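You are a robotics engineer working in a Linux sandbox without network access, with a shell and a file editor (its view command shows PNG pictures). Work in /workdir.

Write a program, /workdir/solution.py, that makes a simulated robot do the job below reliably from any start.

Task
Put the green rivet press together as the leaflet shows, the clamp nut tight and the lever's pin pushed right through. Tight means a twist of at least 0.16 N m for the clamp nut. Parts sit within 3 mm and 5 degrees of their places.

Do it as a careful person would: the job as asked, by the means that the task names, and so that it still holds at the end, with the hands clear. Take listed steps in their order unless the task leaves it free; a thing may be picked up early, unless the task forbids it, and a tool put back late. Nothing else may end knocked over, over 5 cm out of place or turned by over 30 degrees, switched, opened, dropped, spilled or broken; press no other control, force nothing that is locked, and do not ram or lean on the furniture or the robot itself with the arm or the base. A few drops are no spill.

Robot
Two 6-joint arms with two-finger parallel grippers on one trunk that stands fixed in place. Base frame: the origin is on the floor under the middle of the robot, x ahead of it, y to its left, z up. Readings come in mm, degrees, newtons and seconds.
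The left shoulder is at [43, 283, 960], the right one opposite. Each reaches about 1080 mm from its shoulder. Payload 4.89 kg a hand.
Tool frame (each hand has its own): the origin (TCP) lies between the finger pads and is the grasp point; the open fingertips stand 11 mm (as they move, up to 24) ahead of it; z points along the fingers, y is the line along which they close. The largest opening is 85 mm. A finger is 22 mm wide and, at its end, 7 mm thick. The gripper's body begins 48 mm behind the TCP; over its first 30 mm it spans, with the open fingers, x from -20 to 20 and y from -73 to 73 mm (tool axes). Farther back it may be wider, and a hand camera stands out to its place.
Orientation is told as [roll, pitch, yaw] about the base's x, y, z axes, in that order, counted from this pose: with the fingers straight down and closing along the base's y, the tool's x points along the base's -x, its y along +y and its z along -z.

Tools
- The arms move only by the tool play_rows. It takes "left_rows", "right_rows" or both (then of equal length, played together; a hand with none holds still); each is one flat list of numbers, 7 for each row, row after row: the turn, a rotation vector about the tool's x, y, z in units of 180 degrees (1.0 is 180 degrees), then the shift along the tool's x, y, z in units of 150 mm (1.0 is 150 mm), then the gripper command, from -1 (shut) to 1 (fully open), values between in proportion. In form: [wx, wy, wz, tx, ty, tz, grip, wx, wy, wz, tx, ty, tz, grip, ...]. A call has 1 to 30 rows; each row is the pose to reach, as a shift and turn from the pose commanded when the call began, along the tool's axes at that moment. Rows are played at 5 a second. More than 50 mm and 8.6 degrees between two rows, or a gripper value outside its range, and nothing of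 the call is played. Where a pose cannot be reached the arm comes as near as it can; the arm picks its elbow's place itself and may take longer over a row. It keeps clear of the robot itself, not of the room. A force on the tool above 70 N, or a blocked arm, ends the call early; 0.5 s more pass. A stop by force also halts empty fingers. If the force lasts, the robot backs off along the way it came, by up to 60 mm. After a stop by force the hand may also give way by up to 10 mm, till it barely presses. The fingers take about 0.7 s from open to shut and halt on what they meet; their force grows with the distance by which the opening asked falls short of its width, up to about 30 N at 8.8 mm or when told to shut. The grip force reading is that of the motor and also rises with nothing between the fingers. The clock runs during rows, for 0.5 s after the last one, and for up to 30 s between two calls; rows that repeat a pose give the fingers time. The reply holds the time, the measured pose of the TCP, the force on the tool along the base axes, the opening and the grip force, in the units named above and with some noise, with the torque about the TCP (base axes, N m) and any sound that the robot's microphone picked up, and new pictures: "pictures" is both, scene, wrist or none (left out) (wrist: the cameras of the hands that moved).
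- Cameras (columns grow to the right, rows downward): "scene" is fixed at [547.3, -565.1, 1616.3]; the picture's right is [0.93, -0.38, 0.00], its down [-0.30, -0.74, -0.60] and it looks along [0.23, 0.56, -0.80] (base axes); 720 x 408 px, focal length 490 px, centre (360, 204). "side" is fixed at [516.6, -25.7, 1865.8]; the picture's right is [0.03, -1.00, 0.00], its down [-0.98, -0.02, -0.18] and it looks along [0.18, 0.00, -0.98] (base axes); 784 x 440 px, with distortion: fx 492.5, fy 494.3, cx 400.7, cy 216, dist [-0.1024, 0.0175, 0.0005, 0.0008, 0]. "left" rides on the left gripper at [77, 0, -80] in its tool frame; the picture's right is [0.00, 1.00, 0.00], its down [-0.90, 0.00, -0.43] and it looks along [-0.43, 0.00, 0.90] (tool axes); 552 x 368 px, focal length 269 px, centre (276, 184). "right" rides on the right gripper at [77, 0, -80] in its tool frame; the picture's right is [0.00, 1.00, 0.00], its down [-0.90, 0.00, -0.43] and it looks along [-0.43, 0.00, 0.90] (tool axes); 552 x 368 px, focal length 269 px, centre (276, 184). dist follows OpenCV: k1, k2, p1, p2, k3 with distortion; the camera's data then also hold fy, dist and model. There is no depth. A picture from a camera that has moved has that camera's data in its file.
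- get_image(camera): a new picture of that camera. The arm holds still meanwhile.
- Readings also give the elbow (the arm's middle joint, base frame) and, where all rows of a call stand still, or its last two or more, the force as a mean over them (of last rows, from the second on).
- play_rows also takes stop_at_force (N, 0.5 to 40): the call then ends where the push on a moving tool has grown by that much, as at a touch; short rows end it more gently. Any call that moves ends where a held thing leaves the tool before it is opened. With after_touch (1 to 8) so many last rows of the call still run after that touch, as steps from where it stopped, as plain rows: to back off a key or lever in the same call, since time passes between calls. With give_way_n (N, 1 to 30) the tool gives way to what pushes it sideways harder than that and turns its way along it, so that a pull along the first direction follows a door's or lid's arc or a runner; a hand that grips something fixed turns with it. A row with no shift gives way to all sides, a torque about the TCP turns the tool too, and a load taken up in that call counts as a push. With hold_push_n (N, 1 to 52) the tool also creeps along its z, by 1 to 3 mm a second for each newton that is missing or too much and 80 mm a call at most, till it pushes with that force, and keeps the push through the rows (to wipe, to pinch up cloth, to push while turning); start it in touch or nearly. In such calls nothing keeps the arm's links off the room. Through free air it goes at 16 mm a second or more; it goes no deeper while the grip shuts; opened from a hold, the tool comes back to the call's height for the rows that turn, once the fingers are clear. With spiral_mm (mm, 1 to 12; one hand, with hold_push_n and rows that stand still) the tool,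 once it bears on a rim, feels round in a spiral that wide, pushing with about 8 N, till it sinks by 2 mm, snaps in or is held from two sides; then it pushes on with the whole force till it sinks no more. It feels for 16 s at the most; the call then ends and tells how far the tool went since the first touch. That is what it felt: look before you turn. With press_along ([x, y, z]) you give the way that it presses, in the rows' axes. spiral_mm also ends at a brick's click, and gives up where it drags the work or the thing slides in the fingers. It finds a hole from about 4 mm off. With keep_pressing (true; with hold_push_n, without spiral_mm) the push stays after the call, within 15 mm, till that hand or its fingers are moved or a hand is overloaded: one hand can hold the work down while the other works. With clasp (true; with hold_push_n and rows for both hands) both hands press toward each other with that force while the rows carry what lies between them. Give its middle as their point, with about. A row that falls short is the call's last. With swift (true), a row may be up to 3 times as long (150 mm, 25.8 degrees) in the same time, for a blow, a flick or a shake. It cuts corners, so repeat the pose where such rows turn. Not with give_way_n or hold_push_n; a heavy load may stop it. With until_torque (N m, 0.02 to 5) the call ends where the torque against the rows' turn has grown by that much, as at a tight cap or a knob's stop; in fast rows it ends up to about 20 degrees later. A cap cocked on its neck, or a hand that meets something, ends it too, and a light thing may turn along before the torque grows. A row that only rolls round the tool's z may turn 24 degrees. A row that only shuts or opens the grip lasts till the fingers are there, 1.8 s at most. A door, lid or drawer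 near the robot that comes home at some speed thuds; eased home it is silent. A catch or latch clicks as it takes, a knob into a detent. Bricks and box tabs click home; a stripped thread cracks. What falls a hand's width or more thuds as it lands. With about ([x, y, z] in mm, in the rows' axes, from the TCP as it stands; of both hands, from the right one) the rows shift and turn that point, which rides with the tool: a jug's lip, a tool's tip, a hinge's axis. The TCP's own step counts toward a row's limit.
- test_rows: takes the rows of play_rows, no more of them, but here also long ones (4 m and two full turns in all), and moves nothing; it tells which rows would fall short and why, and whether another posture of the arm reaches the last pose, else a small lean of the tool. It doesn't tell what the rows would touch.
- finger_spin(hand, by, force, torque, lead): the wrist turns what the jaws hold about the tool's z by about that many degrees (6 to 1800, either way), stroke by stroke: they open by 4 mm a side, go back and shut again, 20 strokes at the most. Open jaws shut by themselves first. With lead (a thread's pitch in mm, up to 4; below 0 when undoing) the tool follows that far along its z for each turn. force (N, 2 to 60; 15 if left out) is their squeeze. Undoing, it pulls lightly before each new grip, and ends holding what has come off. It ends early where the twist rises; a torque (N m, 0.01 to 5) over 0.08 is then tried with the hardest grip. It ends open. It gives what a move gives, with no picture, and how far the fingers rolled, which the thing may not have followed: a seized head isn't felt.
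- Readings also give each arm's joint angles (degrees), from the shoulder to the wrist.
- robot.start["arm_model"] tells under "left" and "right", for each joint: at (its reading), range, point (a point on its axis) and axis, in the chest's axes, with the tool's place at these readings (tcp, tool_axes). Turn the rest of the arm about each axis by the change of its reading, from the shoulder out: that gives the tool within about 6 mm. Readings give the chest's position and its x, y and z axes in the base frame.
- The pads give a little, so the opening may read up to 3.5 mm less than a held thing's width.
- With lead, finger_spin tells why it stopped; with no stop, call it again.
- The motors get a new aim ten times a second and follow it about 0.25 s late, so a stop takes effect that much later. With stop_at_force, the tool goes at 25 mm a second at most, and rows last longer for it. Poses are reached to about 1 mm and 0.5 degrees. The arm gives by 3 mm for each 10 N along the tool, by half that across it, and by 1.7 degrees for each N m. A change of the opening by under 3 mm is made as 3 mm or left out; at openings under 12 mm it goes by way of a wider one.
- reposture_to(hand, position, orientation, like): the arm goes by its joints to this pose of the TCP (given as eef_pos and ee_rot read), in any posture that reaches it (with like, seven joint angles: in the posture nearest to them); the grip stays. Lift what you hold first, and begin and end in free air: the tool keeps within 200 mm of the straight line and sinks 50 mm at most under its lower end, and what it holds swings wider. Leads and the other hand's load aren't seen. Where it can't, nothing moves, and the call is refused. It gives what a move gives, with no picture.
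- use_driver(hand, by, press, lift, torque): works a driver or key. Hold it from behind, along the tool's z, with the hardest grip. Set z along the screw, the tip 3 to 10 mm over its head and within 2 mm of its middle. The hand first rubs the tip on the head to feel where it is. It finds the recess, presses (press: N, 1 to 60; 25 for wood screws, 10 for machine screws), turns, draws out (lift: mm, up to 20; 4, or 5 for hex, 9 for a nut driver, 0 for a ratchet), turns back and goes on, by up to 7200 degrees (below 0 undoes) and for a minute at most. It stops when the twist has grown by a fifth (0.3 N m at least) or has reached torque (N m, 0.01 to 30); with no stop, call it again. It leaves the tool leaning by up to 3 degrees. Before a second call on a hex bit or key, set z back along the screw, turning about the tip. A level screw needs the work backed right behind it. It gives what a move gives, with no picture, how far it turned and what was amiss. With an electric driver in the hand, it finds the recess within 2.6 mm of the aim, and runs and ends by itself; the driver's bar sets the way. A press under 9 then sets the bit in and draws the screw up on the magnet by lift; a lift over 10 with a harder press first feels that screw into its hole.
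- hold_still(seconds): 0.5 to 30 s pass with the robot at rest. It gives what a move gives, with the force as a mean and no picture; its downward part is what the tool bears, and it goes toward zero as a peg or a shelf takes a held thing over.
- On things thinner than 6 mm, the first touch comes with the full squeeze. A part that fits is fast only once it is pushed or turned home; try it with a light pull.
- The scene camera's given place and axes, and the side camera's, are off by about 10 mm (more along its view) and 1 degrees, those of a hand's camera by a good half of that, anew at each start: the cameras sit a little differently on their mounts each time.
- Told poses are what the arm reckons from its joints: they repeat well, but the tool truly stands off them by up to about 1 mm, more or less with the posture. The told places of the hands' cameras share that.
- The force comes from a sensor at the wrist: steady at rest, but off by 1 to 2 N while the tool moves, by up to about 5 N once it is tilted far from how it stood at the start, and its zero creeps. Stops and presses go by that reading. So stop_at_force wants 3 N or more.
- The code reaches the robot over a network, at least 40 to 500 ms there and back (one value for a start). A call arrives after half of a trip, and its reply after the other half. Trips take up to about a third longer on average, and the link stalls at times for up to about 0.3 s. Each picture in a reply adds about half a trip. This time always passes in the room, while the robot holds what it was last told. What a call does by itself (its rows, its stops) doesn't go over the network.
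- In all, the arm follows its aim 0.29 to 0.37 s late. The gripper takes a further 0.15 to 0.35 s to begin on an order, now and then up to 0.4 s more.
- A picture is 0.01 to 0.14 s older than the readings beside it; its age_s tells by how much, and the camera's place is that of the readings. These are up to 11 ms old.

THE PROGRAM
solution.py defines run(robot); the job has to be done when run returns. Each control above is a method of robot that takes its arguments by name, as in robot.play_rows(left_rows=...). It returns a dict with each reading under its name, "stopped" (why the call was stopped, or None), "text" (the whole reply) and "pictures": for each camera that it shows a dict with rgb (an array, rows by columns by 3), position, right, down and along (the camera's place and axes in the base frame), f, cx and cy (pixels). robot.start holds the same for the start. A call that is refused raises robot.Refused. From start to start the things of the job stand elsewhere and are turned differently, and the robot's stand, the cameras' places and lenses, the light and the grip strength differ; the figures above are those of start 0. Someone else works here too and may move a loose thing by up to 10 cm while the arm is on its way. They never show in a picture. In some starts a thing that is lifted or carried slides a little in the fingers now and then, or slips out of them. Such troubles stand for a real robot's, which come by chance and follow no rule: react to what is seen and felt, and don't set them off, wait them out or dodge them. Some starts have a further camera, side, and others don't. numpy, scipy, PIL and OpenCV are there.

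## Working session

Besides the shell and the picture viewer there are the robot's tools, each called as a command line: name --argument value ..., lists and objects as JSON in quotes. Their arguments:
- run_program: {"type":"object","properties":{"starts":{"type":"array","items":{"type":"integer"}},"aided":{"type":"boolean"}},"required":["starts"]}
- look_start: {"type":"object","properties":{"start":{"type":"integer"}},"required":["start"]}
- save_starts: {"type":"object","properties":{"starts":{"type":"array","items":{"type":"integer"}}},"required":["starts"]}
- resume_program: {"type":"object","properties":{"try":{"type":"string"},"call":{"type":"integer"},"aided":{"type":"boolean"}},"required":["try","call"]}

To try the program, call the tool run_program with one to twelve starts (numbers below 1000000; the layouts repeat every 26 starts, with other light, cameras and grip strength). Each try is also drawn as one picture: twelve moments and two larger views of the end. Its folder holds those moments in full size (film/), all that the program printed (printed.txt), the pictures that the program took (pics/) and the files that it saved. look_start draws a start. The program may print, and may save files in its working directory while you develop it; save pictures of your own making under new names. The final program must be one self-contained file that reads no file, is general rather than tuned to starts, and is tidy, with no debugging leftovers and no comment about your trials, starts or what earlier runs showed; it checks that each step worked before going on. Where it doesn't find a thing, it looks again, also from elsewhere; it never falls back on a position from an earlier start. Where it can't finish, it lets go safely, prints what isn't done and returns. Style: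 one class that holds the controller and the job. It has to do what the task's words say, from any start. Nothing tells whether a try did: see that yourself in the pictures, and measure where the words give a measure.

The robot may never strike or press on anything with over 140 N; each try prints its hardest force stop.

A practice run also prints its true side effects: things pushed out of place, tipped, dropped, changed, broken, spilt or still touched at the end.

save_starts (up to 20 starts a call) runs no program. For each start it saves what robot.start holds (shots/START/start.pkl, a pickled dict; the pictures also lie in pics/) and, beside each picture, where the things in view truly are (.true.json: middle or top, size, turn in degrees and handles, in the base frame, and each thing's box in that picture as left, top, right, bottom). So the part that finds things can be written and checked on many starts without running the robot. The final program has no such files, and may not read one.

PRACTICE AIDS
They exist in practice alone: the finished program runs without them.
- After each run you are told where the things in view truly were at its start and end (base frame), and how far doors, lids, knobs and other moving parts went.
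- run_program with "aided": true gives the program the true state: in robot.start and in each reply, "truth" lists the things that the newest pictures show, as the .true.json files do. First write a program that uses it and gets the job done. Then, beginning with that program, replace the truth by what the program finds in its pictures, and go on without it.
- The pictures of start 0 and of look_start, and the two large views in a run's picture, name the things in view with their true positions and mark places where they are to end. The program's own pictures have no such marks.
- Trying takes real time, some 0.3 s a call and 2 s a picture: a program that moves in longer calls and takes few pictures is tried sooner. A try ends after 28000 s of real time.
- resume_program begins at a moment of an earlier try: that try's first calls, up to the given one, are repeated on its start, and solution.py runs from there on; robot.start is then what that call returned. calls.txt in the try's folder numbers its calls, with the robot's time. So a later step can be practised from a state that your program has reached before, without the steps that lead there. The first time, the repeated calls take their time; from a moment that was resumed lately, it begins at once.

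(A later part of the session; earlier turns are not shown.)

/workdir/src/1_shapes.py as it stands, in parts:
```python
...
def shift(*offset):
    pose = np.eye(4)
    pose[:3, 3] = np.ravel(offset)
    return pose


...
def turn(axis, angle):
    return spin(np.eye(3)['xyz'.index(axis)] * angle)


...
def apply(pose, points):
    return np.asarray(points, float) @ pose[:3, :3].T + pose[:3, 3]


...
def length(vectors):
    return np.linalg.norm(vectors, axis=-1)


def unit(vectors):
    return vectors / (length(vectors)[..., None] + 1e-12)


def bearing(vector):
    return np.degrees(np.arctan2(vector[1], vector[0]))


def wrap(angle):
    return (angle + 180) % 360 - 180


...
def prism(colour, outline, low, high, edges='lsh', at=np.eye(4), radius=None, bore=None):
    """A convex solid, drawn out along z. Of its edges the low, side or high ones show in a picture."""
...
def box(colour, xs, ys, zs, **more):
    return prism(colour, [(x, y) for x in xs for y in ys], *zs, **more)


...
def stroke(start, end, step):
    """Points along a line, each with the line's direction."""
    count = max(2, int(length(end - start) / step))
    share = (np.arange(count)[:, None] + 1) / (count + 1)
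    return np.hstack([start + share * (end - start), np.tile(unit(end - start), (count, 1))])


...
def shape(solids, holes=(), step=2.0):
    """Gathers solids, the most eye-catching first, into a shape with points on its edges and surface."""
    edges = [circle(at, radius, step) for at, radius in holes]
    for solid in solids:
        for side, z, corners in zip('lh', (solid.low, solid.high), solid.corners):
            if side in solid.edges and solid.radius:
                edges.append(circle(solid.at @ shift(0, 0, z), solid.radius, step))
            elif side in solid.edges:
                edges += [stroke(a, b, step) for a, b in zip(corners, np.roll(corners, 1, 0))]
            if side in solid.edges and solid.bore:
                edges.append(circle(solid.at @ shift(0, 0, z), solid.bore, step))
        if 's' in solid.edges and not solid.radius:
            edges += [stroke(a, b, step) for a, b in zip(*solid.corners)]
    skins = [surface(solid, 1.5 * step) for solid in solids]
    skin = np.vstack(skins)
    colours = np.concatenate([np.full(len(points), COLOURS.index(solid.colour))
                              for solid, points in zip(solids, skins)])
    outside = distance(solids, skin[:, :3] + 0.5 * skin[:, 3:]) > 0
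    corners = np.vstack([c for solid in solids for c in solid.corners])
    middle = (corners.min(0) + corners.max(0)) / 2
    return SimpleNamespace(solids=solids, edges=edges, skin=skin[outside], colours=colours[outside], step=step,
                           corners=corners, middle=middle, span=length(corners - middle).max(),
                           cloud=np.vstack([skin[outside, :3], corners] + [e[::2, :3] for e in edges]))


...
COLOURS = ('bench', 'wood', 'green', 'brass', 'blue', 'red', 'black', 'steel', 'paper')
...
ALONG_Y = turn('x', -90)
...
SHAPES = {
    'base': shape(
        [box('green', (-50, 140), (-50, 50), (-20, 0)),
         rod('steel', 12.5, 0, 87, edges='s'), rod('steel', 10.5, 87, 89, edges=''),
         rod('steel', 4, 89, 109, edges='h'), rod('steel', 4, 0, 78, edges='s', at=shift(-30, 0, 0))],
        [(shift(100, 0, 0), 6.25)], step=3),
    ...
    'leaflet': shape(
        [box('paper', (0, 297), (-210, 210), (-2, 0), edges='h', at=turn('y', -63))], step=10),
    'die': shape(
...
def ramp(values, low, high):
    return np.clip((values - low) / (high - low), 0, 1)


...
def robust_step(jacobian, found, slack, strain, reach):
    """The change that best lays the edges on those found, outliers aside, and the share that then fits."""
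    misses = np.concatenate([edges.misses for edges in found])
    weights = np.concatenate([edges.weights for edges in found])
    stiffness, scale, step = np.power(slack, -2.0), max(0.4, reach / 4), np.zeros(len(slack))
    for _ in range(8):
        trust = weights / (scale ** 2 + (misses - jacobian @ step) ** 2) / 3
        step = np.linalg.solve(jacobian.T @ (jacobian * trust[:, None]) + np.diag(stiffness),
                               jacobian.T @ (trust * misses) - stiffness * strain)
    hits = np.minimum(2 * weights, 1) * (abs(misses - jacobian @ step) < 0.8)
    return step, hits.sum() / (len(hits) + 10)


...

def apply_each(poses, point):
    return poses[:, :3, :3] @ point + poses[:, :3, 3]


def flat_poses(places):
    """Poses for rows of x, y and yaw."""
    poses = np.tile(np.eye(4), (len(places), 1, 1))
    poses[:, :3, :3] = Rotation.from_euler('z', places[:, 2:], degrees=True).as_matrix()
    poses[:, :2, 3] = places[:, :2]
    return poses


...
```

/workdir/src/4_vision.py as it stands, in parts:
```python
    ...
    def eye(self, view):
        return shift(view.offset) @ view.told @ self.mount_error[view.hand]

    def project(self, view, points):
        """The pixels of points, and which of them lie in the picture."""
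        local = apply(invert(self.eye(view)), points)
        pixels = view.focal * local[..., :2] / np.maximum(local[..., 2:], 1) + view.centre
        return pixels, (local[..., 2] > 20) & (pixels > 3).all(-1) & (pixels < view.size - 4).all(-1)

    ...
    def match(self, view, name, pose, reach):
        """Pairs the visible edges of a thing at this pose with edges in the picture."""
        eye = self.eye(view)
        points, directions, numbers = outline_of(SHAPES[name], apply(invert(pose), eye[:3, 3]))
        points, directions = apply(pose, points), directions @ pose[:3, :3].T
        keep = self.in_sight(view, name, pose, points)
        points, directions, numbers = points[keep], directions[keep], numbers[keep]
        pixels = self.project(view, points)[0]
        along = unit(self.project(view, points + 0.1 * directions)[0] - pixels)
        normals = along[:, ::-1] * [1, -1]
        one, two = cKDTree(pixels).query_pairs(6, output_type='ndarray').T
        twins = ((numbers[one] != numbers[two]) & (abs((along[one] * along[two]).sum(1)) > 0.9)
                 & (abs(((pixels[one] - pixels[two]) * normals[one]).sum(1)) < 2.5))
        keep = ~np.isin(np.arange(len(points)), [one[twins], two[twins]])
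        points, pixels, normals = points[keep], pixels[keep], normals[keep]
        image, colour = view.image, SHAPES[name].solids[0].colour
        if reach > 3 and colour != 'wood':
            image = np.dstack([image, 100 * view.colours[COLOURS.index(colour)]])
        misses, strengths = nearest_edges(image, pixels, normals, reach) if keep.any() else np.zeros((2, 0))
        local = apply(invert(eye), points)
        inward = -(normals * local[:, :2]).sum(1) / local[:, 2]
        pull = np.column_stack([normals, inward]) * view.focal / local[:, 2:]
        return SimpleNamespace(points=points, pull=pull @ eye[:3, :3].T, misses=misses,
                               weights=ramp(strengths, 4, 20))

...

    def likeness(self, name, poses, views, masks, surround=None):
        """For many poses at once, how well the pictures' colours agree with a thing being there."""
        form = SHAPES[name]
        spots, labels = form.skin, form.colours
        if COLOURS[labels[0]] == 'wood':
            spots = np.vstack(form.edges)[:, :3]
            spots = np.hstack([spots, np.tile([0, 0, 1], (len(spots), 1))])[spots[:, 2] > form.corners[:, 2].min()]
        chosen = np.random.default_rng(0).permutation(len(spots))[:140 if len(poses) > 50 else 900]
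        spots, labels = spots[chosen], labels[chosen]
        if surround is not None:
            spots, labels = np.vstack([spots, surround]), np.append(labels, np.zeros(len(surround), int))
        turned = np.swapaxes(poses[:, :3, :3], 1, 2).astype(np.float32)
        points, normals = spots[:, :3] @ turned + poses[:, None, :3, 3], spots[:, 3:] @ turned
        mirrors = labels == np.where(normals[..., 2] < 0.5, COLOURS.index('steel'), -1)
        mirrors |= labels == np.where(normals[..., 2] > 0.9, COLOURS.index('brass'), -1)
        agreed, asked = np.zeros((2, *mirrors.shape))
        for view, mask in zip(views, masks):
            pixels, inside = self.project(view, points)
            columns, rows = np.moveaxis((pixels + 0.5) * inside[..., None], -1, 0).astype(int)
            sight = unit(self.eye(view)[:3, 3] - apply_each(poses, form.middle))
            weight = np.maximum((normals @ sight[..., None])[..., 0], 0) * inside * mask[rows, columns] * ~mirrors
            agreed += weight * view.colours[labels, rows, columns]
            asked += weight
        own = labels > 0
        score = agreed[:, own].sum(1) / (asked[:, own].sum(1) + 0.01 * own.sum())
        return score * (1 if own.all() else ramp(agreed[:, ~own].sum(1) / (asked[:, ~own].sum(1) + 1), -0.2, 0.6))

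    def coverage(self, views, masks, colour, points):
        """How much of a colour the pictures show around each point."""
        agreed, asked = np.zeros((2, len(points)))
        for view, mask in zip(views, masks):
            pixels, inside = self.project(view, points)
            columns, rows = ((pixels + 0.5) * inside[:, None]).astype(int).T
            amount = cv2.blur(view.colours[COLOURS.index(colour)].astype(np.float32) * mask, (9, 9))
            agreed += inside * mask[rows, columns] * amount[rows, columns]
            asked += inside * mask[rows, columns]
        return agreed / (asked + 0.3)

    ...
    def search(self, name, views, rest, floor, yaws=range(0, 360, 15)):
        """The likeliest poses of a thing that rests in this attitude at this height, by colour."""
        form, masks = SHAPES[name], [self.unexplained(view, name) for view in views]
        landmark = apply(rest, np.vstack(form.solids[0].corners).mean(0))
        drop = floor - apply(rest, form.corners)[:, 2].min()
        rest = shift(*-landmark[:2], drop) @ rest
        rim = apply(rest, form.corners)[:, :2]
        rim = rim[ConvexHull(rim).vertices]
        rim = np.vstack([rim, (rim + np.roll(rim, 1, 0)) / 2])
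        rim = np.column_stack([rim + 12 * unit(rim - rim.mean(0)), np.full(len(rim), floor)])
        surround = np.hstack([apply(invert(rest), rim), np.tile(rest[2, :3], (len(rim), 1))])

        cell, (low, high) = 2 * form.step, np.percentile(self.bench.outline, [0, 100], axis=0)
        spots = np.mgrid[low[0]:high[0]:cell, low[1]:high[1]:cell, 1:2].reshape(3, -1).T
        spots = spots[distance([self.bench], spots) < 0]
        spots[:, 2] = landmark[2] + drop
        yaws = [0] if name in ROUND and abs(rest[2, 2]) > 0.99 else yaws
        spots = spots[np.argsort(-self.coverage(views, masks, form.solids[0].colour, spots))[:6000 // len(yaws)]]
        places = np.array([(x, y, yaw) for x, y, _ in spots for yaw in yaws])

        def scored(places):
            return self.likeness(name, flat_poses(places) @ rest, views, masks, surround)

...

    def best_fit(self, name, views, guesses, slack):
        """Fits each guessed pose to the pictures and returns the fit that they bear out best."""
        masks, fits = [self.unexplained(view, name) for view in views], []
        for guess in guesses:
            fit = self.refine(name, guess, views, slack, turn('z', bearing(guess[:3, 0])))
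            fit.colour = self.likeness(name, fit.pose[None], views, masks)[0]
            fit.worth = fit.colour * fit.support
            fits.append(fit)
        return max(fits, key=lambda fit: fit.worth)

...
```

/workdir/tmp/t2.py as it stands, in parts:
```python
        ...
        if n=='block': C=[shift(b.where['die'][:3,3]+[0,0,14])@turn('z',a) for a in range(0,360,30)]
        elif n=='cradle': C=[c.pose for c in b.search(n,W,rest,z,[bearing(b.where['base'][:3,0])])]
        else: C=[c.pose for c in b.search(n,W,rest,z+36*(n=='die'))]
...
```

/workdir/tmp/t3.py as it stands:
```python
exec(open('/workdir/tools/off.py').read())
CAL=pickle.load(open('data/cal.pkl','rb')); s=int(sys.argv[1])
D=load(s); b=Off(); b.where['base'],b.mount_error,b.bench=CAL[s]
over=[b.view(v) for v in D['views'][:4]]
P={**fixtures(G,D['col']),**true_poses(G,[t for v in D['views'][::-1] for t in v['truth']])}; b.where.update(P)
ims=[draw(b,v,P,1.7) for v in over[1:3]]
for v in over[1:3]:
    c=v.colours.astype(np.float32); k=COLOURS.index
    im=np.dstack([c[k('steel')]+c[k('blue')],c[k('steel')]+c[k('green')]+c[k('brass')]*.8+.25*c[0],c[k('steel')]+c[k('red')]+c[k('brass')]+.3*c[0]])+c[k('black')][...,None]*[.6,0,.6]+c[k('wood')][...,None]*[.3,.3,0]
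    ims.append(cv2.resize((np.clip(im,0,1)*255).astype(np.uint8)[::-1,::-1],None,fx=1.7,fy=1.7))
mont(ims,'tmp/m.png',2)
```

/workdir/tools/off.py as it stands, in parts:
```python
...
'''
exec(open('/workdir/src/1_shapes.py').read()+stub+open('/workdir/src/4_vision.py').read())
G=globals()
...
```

```bash
cd /workdir && python3 - <<'E'
s=open('src/1_shapes.py').read()
s=s.replace("""        [box('paper', (0, 297), (-210, 210), (-2, 0), edges='h', at=turn('y', -63))], step=10),""","""        [box('paper', (0, 297), (-210, 210), (-2, 0), edges='h', at=turn('y', -63)),
         prism('paper', [(3, 0), (135, -260), (193, 0)], -208, 208, edges='', at=ALONG_Y)], step=10),""")
s=s.replace("""    corners = np.vstack([c for solid in solids for c in solid.corners])
    middle""","""    corners = np.vstack([c for solid in solids for c in solid.corners])
    first = solids[0]
    wider = first.outline + (3 + 2 * step) * unit(first.normals + np.roll(first.normals, 1, 0))
    wider = np.column_stack([wider, np.full(len(wider), first.high)])
    halo = np.vstack([stroke(a, b, 4 * step)[:, :3] for a, b in zip(wider, np.roll(wider, 1, 0))])
    middle""").replace("corners=corners, middle=middle,","corners=corners, halo=apply(first.at, halo), middle=middle,")
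s=s.replace("""    return step, hits.sum() / (len(hits) + 10)""","""    return step, hits.sum() / (len(hits) + found[0].wanted)""")
open('src/1_shapes.py','w').write(s)
s=open('src/4_vision.py').read()
s=s.replace("weights=ramp(strengths, 4, 20))","weights=ramp(strengths, 4, 20), wanted=0.08 * len(directions))")
s=s.replace("""        points, directions, numbers = points[keep], directions[keep], numbers[keep]
        pixels = self.project(view, points)[0]
        along = unit(self.project(view, points + 0.1 * directions)[0] - pixels)
""","""        points, numbers = points[keep], numbers[keep]
        pixels = self.project(view, points)[0]
        along = unit(self.project(view, points + 0.1 * directions[keep])[0] - pixels)
""")
a=s.index("    def likeness(self"); b=s.index("    def coverage(self")
s=s[:a]+'''    def likeness(self, name, poses, views, masks):
        """For many poses at once, how well the colours on and around a thing agree with the pictures."""
        form, chance = SHAPES[name], np.random.default_rng(0)
        spots, labels = form.skin, form.colours
        if form.solids[0].colour == 'wood':
            spots = np.vstack([edge for edge in form.edges if edge[0, 2] > form.corners[:, 2].min()])
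            spots[:, 3:] = 0, 0, 1
        chosen = chance.permutation(len(spots))[:140 if len(poses) > 200 else 400]
        halo = chance.permutation(form.halo)[:24]
        turned = np.swapaxes(poses[:, :3, :3], 1, 2)
        points = np.vstack([spots[chosen, :3], halo]) @ turned + poses[:, None, :3, 3]
        normals, own = spots[chosen, 3:] @ turned, len(chosen)
        labels = np.append(labels[chosen], [form.colours[0]] * len(halo))
        mirrors = labels[:own] == np.where(normals[..., 2] < 0.5, COLOURS.index('steel'), -1)
        mirrors |= labels[:own] == np.where(normals[..., 2] > 0.9, COLOURS.index('brass'), -1)
        agreed, asked = np.zeros((2, *points.shape[:2]))
        for view, mask in zip(views, masks):
            pixels, inside = self.project(view, points)
            columns, rows = np.moveaxis((pixels + 0.5) * inside[..., None], -1, 0).astype(int)
            sight = unit(self.eye(view)[:3, 3] - form.middle @ turned - poses[:, :3, 3])
            weight = inside * mask[rows, columns] * 1.0
            weight[:, :own] *= np.maximum((normals @ sight[..., None])[..., 0], 0) * ~mirrors
            agreed += weight * view.colours[labels, rows, columns]
            asked += weight
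        on = agreed[:, :own].sum(1) / (asked[:, :own].sum(1) + 0.04 * (~mirrors).sum(1) + 0.1)
        return on * (1 - (agreed[:, own:].sum(1) + 1) / (asked[:, own:].sum(1) + 2))

'''+s[b:]
a=s.index("        rim = apply(rest"); b=s.index("        cell, (low")
s=s[:a]+s[b:]
a=s.index("        def scored(places)"); b=s.index("    def best_fit(self")
s=s[:a]+'''        scores, best = self.likeness(name, flat_poses(places) @ rest, views, masks), []
        chance = np.random.default_rng(0)
        for _ in range(6):
            place = places[scores.argmax()]
            scores[(length(places[:, :2] - place[:2]) < 25) & (abs(wrap(places[:, 2] - place[2])) < 50)] = -1
            for size in (1, 0.5, 0.25):
                tries = place + size * chance.normal(size=(100, 3)) * [cell, cell, 8 * (len(yaws) > 1)]
                tries[0] = place
                worth = self.likeness(name, flat_poses(tries) @ rest, views, masks)
                place = tries[worth.argmax()]
            best.append(SimpleNamespace(pose=flat_poses(place[None])[0] @ rest, score=worth.max()))
        return best

'''+s[b:]
open('src/4_vision.py','w').write(s)
s=open('src/1_shapes.py').read()
s=s.replace('''def apply_each(poses, point):
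    return poses[:, :3, :3] @ point + poses[:, :3, 3]


''','')
open('src/1_shapes.py','w').write(s)
s=open('tmp/t2.py').read()
s=s.replace("[bearing(b.where['base'][:3,0])])]","[bearing(b.where['base'][:3,0])])]+[shift(*apply(b.where['lever'],(68,0,0))[:2],z)@turn('z',bearing(b.where['lever'][:3,0]))]\n        elif n=='leaflet': C=[c.pose for c in b.search(n,W,rest,z,range(-45,46,15))]\n        elif n=='lever': C=[c.pose for c in b.search(n,W,rest,z)[:3]+b.search(n,W,turn('y',3),z+2)[:2]]")
open('tmp/t2.py','w').write(s)
E
export OMP_NUM_THREADS=1 OPENBLAS_NUM_THREADS=1; python3 tmp/t2.py $(seq 0 9) > tmp/o1 & python3 tmp/t2.py $(seq 10 19) > tmp/o2; wait; cat tmp/o1 tmp/o2;  python3 tmp/t3.py 19
```

```text
 0 lea 60/76 hea 58/79 lev 76/85 col 55/86 gua 52/85 spr 56/44 nut 59/89 die 35/59 blo 51/76 ram 55/73 pin 39/85 cra 45/51 17s
 1 lea 48/51 **160,-1 hea 32/38 **27,1 lev 69/84 col 53/66 gua 49/61 spr 54/48 **4,0 nut 51/71 die 30/60 blo 50/80 ram 80/82 pin 42/87 cra 39/36 **2,-4 17s
 2 lea 63/79 **7,-0 hea 46/84 lev 71/79 col 46/56 **4,0 gua 30/52 **4,0 spr 51/56 **4,0 nut 57/83 die 29/52 blo 41/76 ram 72/81 pin 39/80 cra 39/53 **910,-0 16s
 3 lea 70/80 hea 63/87 lev 73/79 col 53/84 gua 47/88 spr 49/53 nut 74/86 die 21/47 blo 47/74 ram 54/74 pin 48/66 cra 28/65 17s
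 4 lea 57/76 **4,0 hea 79/79 lev 72/87 col 51/53 gua 51/70 spr 47/53 nut 52/81 die 27/56 blo 40/84 ram 48/73 pin 50/77 cra 51/71 17s
 5 lea 70/85 hea 51/87 lev 72/81 col 56/87 gua 63/84 spr 64/55 nut 63/92 die 34/82 blo 43/74 ram 83/72 pin 54/74 cra 39/57 **7,0 17s
 6 lea 41/76 **5,0 hea 70/86 lev 58/69 col 56/91 gua 62/80 spr 55/62 nut 58/83 die 39/33 **10,0 blo 45/75 ram 60/83 pin 25/81 cra 41/68 16s
 7 lea 50/74 hea 63/87 lev 71/80 col 51/86 gua 28/52 **5,0 spr 54/61 nut 48/73 die 30/53 blo 44/78 ram 81/88 pin 33/81 cra 53/71 16s
 8 lea 33/82 **4,-0 hea 82/84 lev 64/81 col 56/87 gua 42/58 spr 47/47 nut 48/88 die 21/65 blo 42/79 ram 44/84 pin 27/80 cra 44/60 17s
 9 lea 57/59 **41,0 hea 51/79 lev 72/87 col 59/91 gua 59/79 spr 67/68 nut 50/85 die 31/68 blo 44/79 ram 78/77 pin 45/68 **35,178 cra 44/75 17s
10 lea 58/83 **5,-0 hea 80/84 lev 75/85 col 56/92 gua 44/84 spr 51/47 **5,0 nut 64/74 die 28/62 blo 49/78 ram 49/81 pin 40/77 cra 44/69 17s
11 lea 54/71 **4,-0 hea 37/48 **21,-0 lev 68/79 col 54/84 gua 53/82 spr 40/51 nut 43/87 die 25/54 blo 43/66 ram 46/73 pin 38/69 cra 42/68 17s
12 lea 39/68 **5,0 hea 60/77 lev 55/66 col 48/81 gua 43/68 spr 41/50 **4,0 nut 46/69 die 15/63 blo 44/64 ram 30/72 pin 24/77 cra 43/65 16s
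13 lea 45/33 **619,-42 hea 69/86 lev 52/82 **4,-0 col 59/82 gua 53/80 spr 50/60 nut 62/92 die 32/53 blo 47/82 ram 36/76 pin 32/76 cra 40/38 **109,68 16s
14 lea 45/57 **78,-0 hea 44/81 lev 71/80 col 52/85 gua 55/79 spr 53/44 nut 55/77 die 32/60 blo 43/77 ram 79/81 pin 28/81 cra 37/51 16s
15 lea 44/84 **4,-0 hea 60/82 lev 73/80 col 59/71 gua 53/73 spr 55/57 nut 60/72 die 22/61 blo 44/60 ram 43/84 pin 28/65 cra 39/42 **5,-3 16s
16 lea 61/73 **5,0 hea 50/80 lev 72/84 col 46/76 gua 55/69 spr 55/44 **4,0 nut 52/75 die 30/59 blo 46/77 ram 74/81 pin 44/83 cra 42/39 **148,20 16s
17 lea 74/73 **4,-0 hea 68/87 lev 74/82 col 64/75 gua 63/78 spr 59/68 nut 64/83 die 28/70 blo 45/71 ram 32/57 pin 52/73 cra 38/67 16s
18 lea 69/80 hea 51/82 lev 73/84 col 54/81 gua 64/82 spr 63/43 nut 63/78 die 36/77 blo 43/79 ram 59/78 pin 48/77 cra 44/69 17s
19 lea 21/24 **109,-31 hea 46/76 lev 58/80 col 50/59 gua 48/88 spr 36/49 **4,0 nut 25/20 **584,0 die 17/59 blo 46/60 ram 39/72 pin 16/64 cra 39/43 17s
```

View /workdir/tmp/m.png

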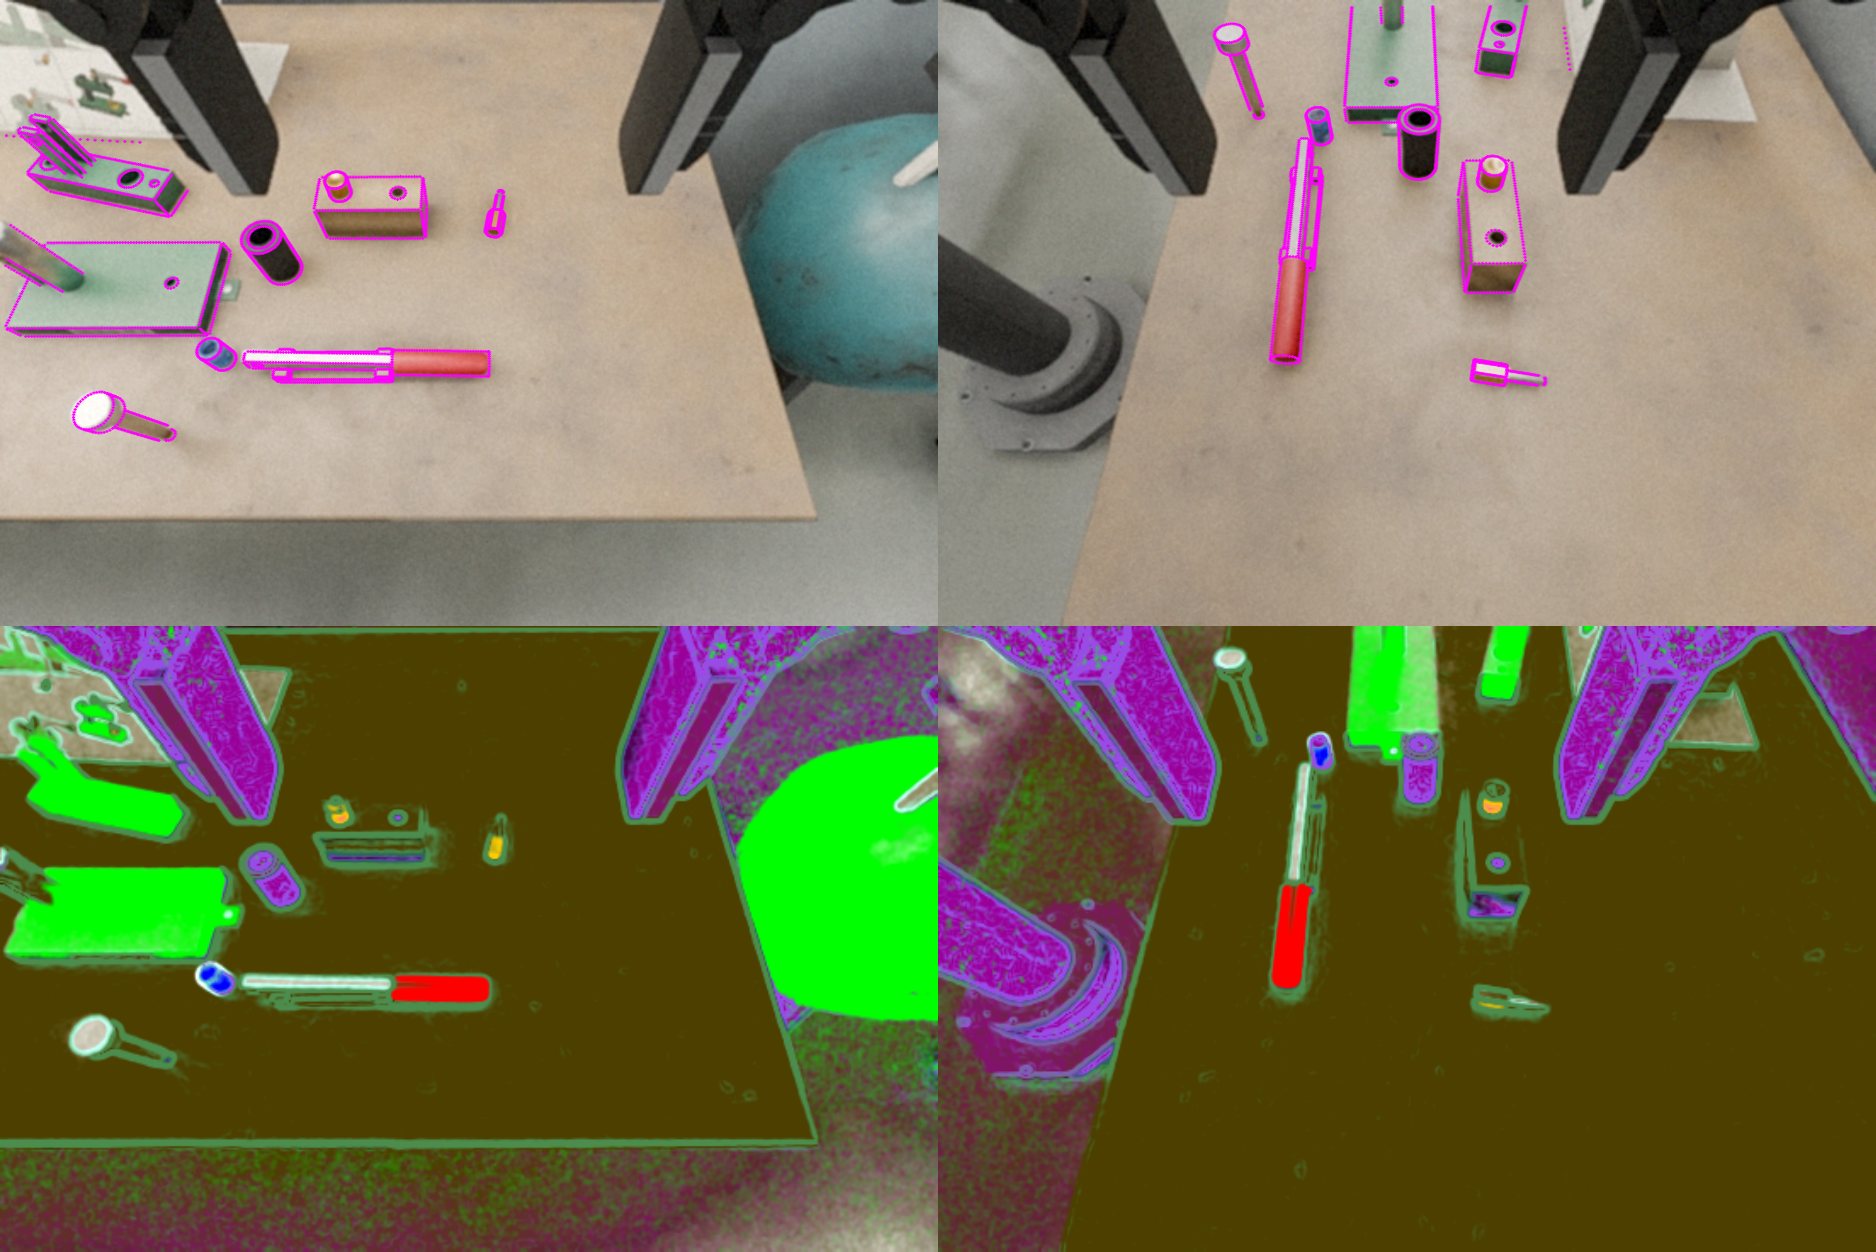

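```bash
cd /workdir && ls -la . src tools tmp data | head -120
```

```text
.:
total 52
drwxr-xr-x 10 agent agent 4096 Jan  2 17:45 .
drwxr-xr-x 22 root  root  4096 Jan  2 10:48 ..
drwxr-xr-x  2 agent agent 4096 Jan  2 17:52 data
drwxr-xr-x  2 agent agent 4096 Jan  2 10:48 pics
drwxr-xr-x 38 agent agent 4096 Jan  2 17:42 runs
drwxr-xr-x 22 agent agent 4096 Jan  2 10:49 shots
-rw-r--r--  1 agent agent 8177 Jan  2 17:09 solution.py
drwxr-xr-x  2 agent agent 4096 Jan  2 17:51 src
drwxr-xr-x  3 agent agent 4096 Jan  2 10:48 start0
drwxr-xr-x  2 agent agent 4096 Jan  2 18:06 tmp
drwxr-xr-x  2 agent agent 4096 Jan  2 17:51 tools

data:
total 118340
drwxr-xr-x  2 agent agent    4096 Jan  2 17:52 .
drwxr-xr-x 10 agent agent    4096 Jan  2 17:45 ..
-rw-r--r--  1 agent agent   24655 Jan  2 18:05 cal.pkl
-rw-r--r--  1 agent agent 7170670 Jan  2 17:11 s0.pkl
-rw-r--r--  1 agent agent 5709626 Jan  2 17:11 s1.pkl
-rw-r--r--  1 agent agent 6723943 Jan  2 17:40 s10.pkl
-rw-r--r--  1 agent agent 6565092 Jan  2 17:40 s11.pkl
-rw-r--r--  1 agent agent 5750892 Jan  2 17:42 s12.pkl
-rw-r--r--  1 agent agent 6105763 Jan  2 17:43 s13.pkl
-rw-r--r--  1 agent agent 5572760 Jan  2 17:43 s14.pkl
-rw-r--r--  1 agent agent 6113695 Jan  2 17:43 s15.pkl
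-rw-r--r--  1 agent agent 6024681 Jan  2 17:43 s16.pkl
-rw-r--r--  1 agent agent 5542824 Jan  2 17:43 s17.pkl
-rw-r--r--  1 agent agent 5749530 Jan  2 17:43 s18.pkl
-rw-r--r--  1 agent agent 6651823 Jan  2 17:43 s19.pkl
-rw-r--r--  1 agent agent 5809772 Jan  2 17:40 s2.pkl
-rw-r--r--  1 agent agent 5695892 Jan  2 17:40 s3.pkl
-rw-r--r--  1 agent agent 6230272 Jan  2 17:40 s4.pkl
-rw-r--r--  1 agent agent 5418953 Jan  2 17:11 s5.pkl
-rw-r--r--  1 agent agent 6273408 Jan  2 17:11 s6.pkl
-rw-r--r--  1 agent agent 6005486 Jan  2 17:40 s7.pkl
-rw-r--r--  1 agent agent 6454556 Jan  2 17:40 s8.pkl
-rw-r--r--  1 agent agent 5541670 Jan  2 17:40 s9.pkl

src:
total 36
drwxr-xr-x  2 agent agent  4096 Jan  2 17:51 .
drwxr-xr-x 10 agent agent  4096 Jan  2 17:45 ..
-rw-r--r--  1 agent agent 15509 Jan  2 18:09 1_shapes.py
-rw-r--r--  1 agent agent 12163 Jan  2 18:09 4_vision.py

tmp:
total 11576
drwxr-xr-x  2 agent agent    4096 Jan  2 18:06 .
drwxr-xr-x 10 agent agent    4096 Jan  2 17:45 ..
-rw-r--r--  1 agent agent 2832817 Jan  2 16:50 a0.png
-rw-r--r--  1 agent agent 3330153 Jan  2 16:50 a1.png
-rw-r--r--  1 agent agent 1585248 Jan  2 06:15 a2.png
-rw-r--r--  1 agent agent    2191 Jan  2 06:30 base.pkl
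-rw-r--r--  1 agent agent     438 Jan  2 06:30 cal0.pkl
-rw-r--r--  1 agent agent 1626991 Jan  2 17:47 col.pkl
-rw-r--r--  1 agent agent    2829 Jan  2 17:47 colstats.py
-rw-r--r--  1 agent agent    1176 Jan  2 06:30 fb.py
-rw-r--r--  1 agent agent    2181 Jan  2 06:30 fb2.py
-rw-r--r--  1 agent agent    3380 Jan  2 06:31 fb3.py
-rw-r--r--  1 agent agent     809 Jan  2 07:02 fb4.py
-rw-r--r--  1 agent agent    1138 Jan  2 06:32 fg.py
-rw-r--r--  1 agent agent 2401431 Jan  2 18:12 m.png
-rw-r--r--  1 agent agent    1387 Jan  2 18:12 o1
-rw-r--r--  1 agent agent    1410 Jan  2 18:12 o2
-rw-r--r--  1 agent agent     734 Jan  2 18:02 t1.py
-rw-r--r--  1 agent agent    1702 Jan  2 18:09 t2.py
-rw-r--r--  1 agent agent     774 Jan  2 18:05 t3.py

tools:
total 40
drwxr-xr-x  2 agent agent 4096 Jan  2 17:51 .
drwxr-xr-x 10 agent agent 4096 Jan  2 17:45 ..
-rw-r--r--  1 agent agent 1014 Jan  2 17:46 data.py
-rw-r--r--  1 agent agent 8155 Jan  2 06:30 geo.py
-rw-r--r--  1 agent agent 5491 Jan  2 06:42 lib.py
-rw-r--r--  1 agent agent  821 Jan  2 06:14 mont.py
-rw-r--r--  1 agent agent 1502 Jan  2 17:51 off.py
-rw-r--r--  1 agent agent  452 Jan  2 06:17 pk.py
```

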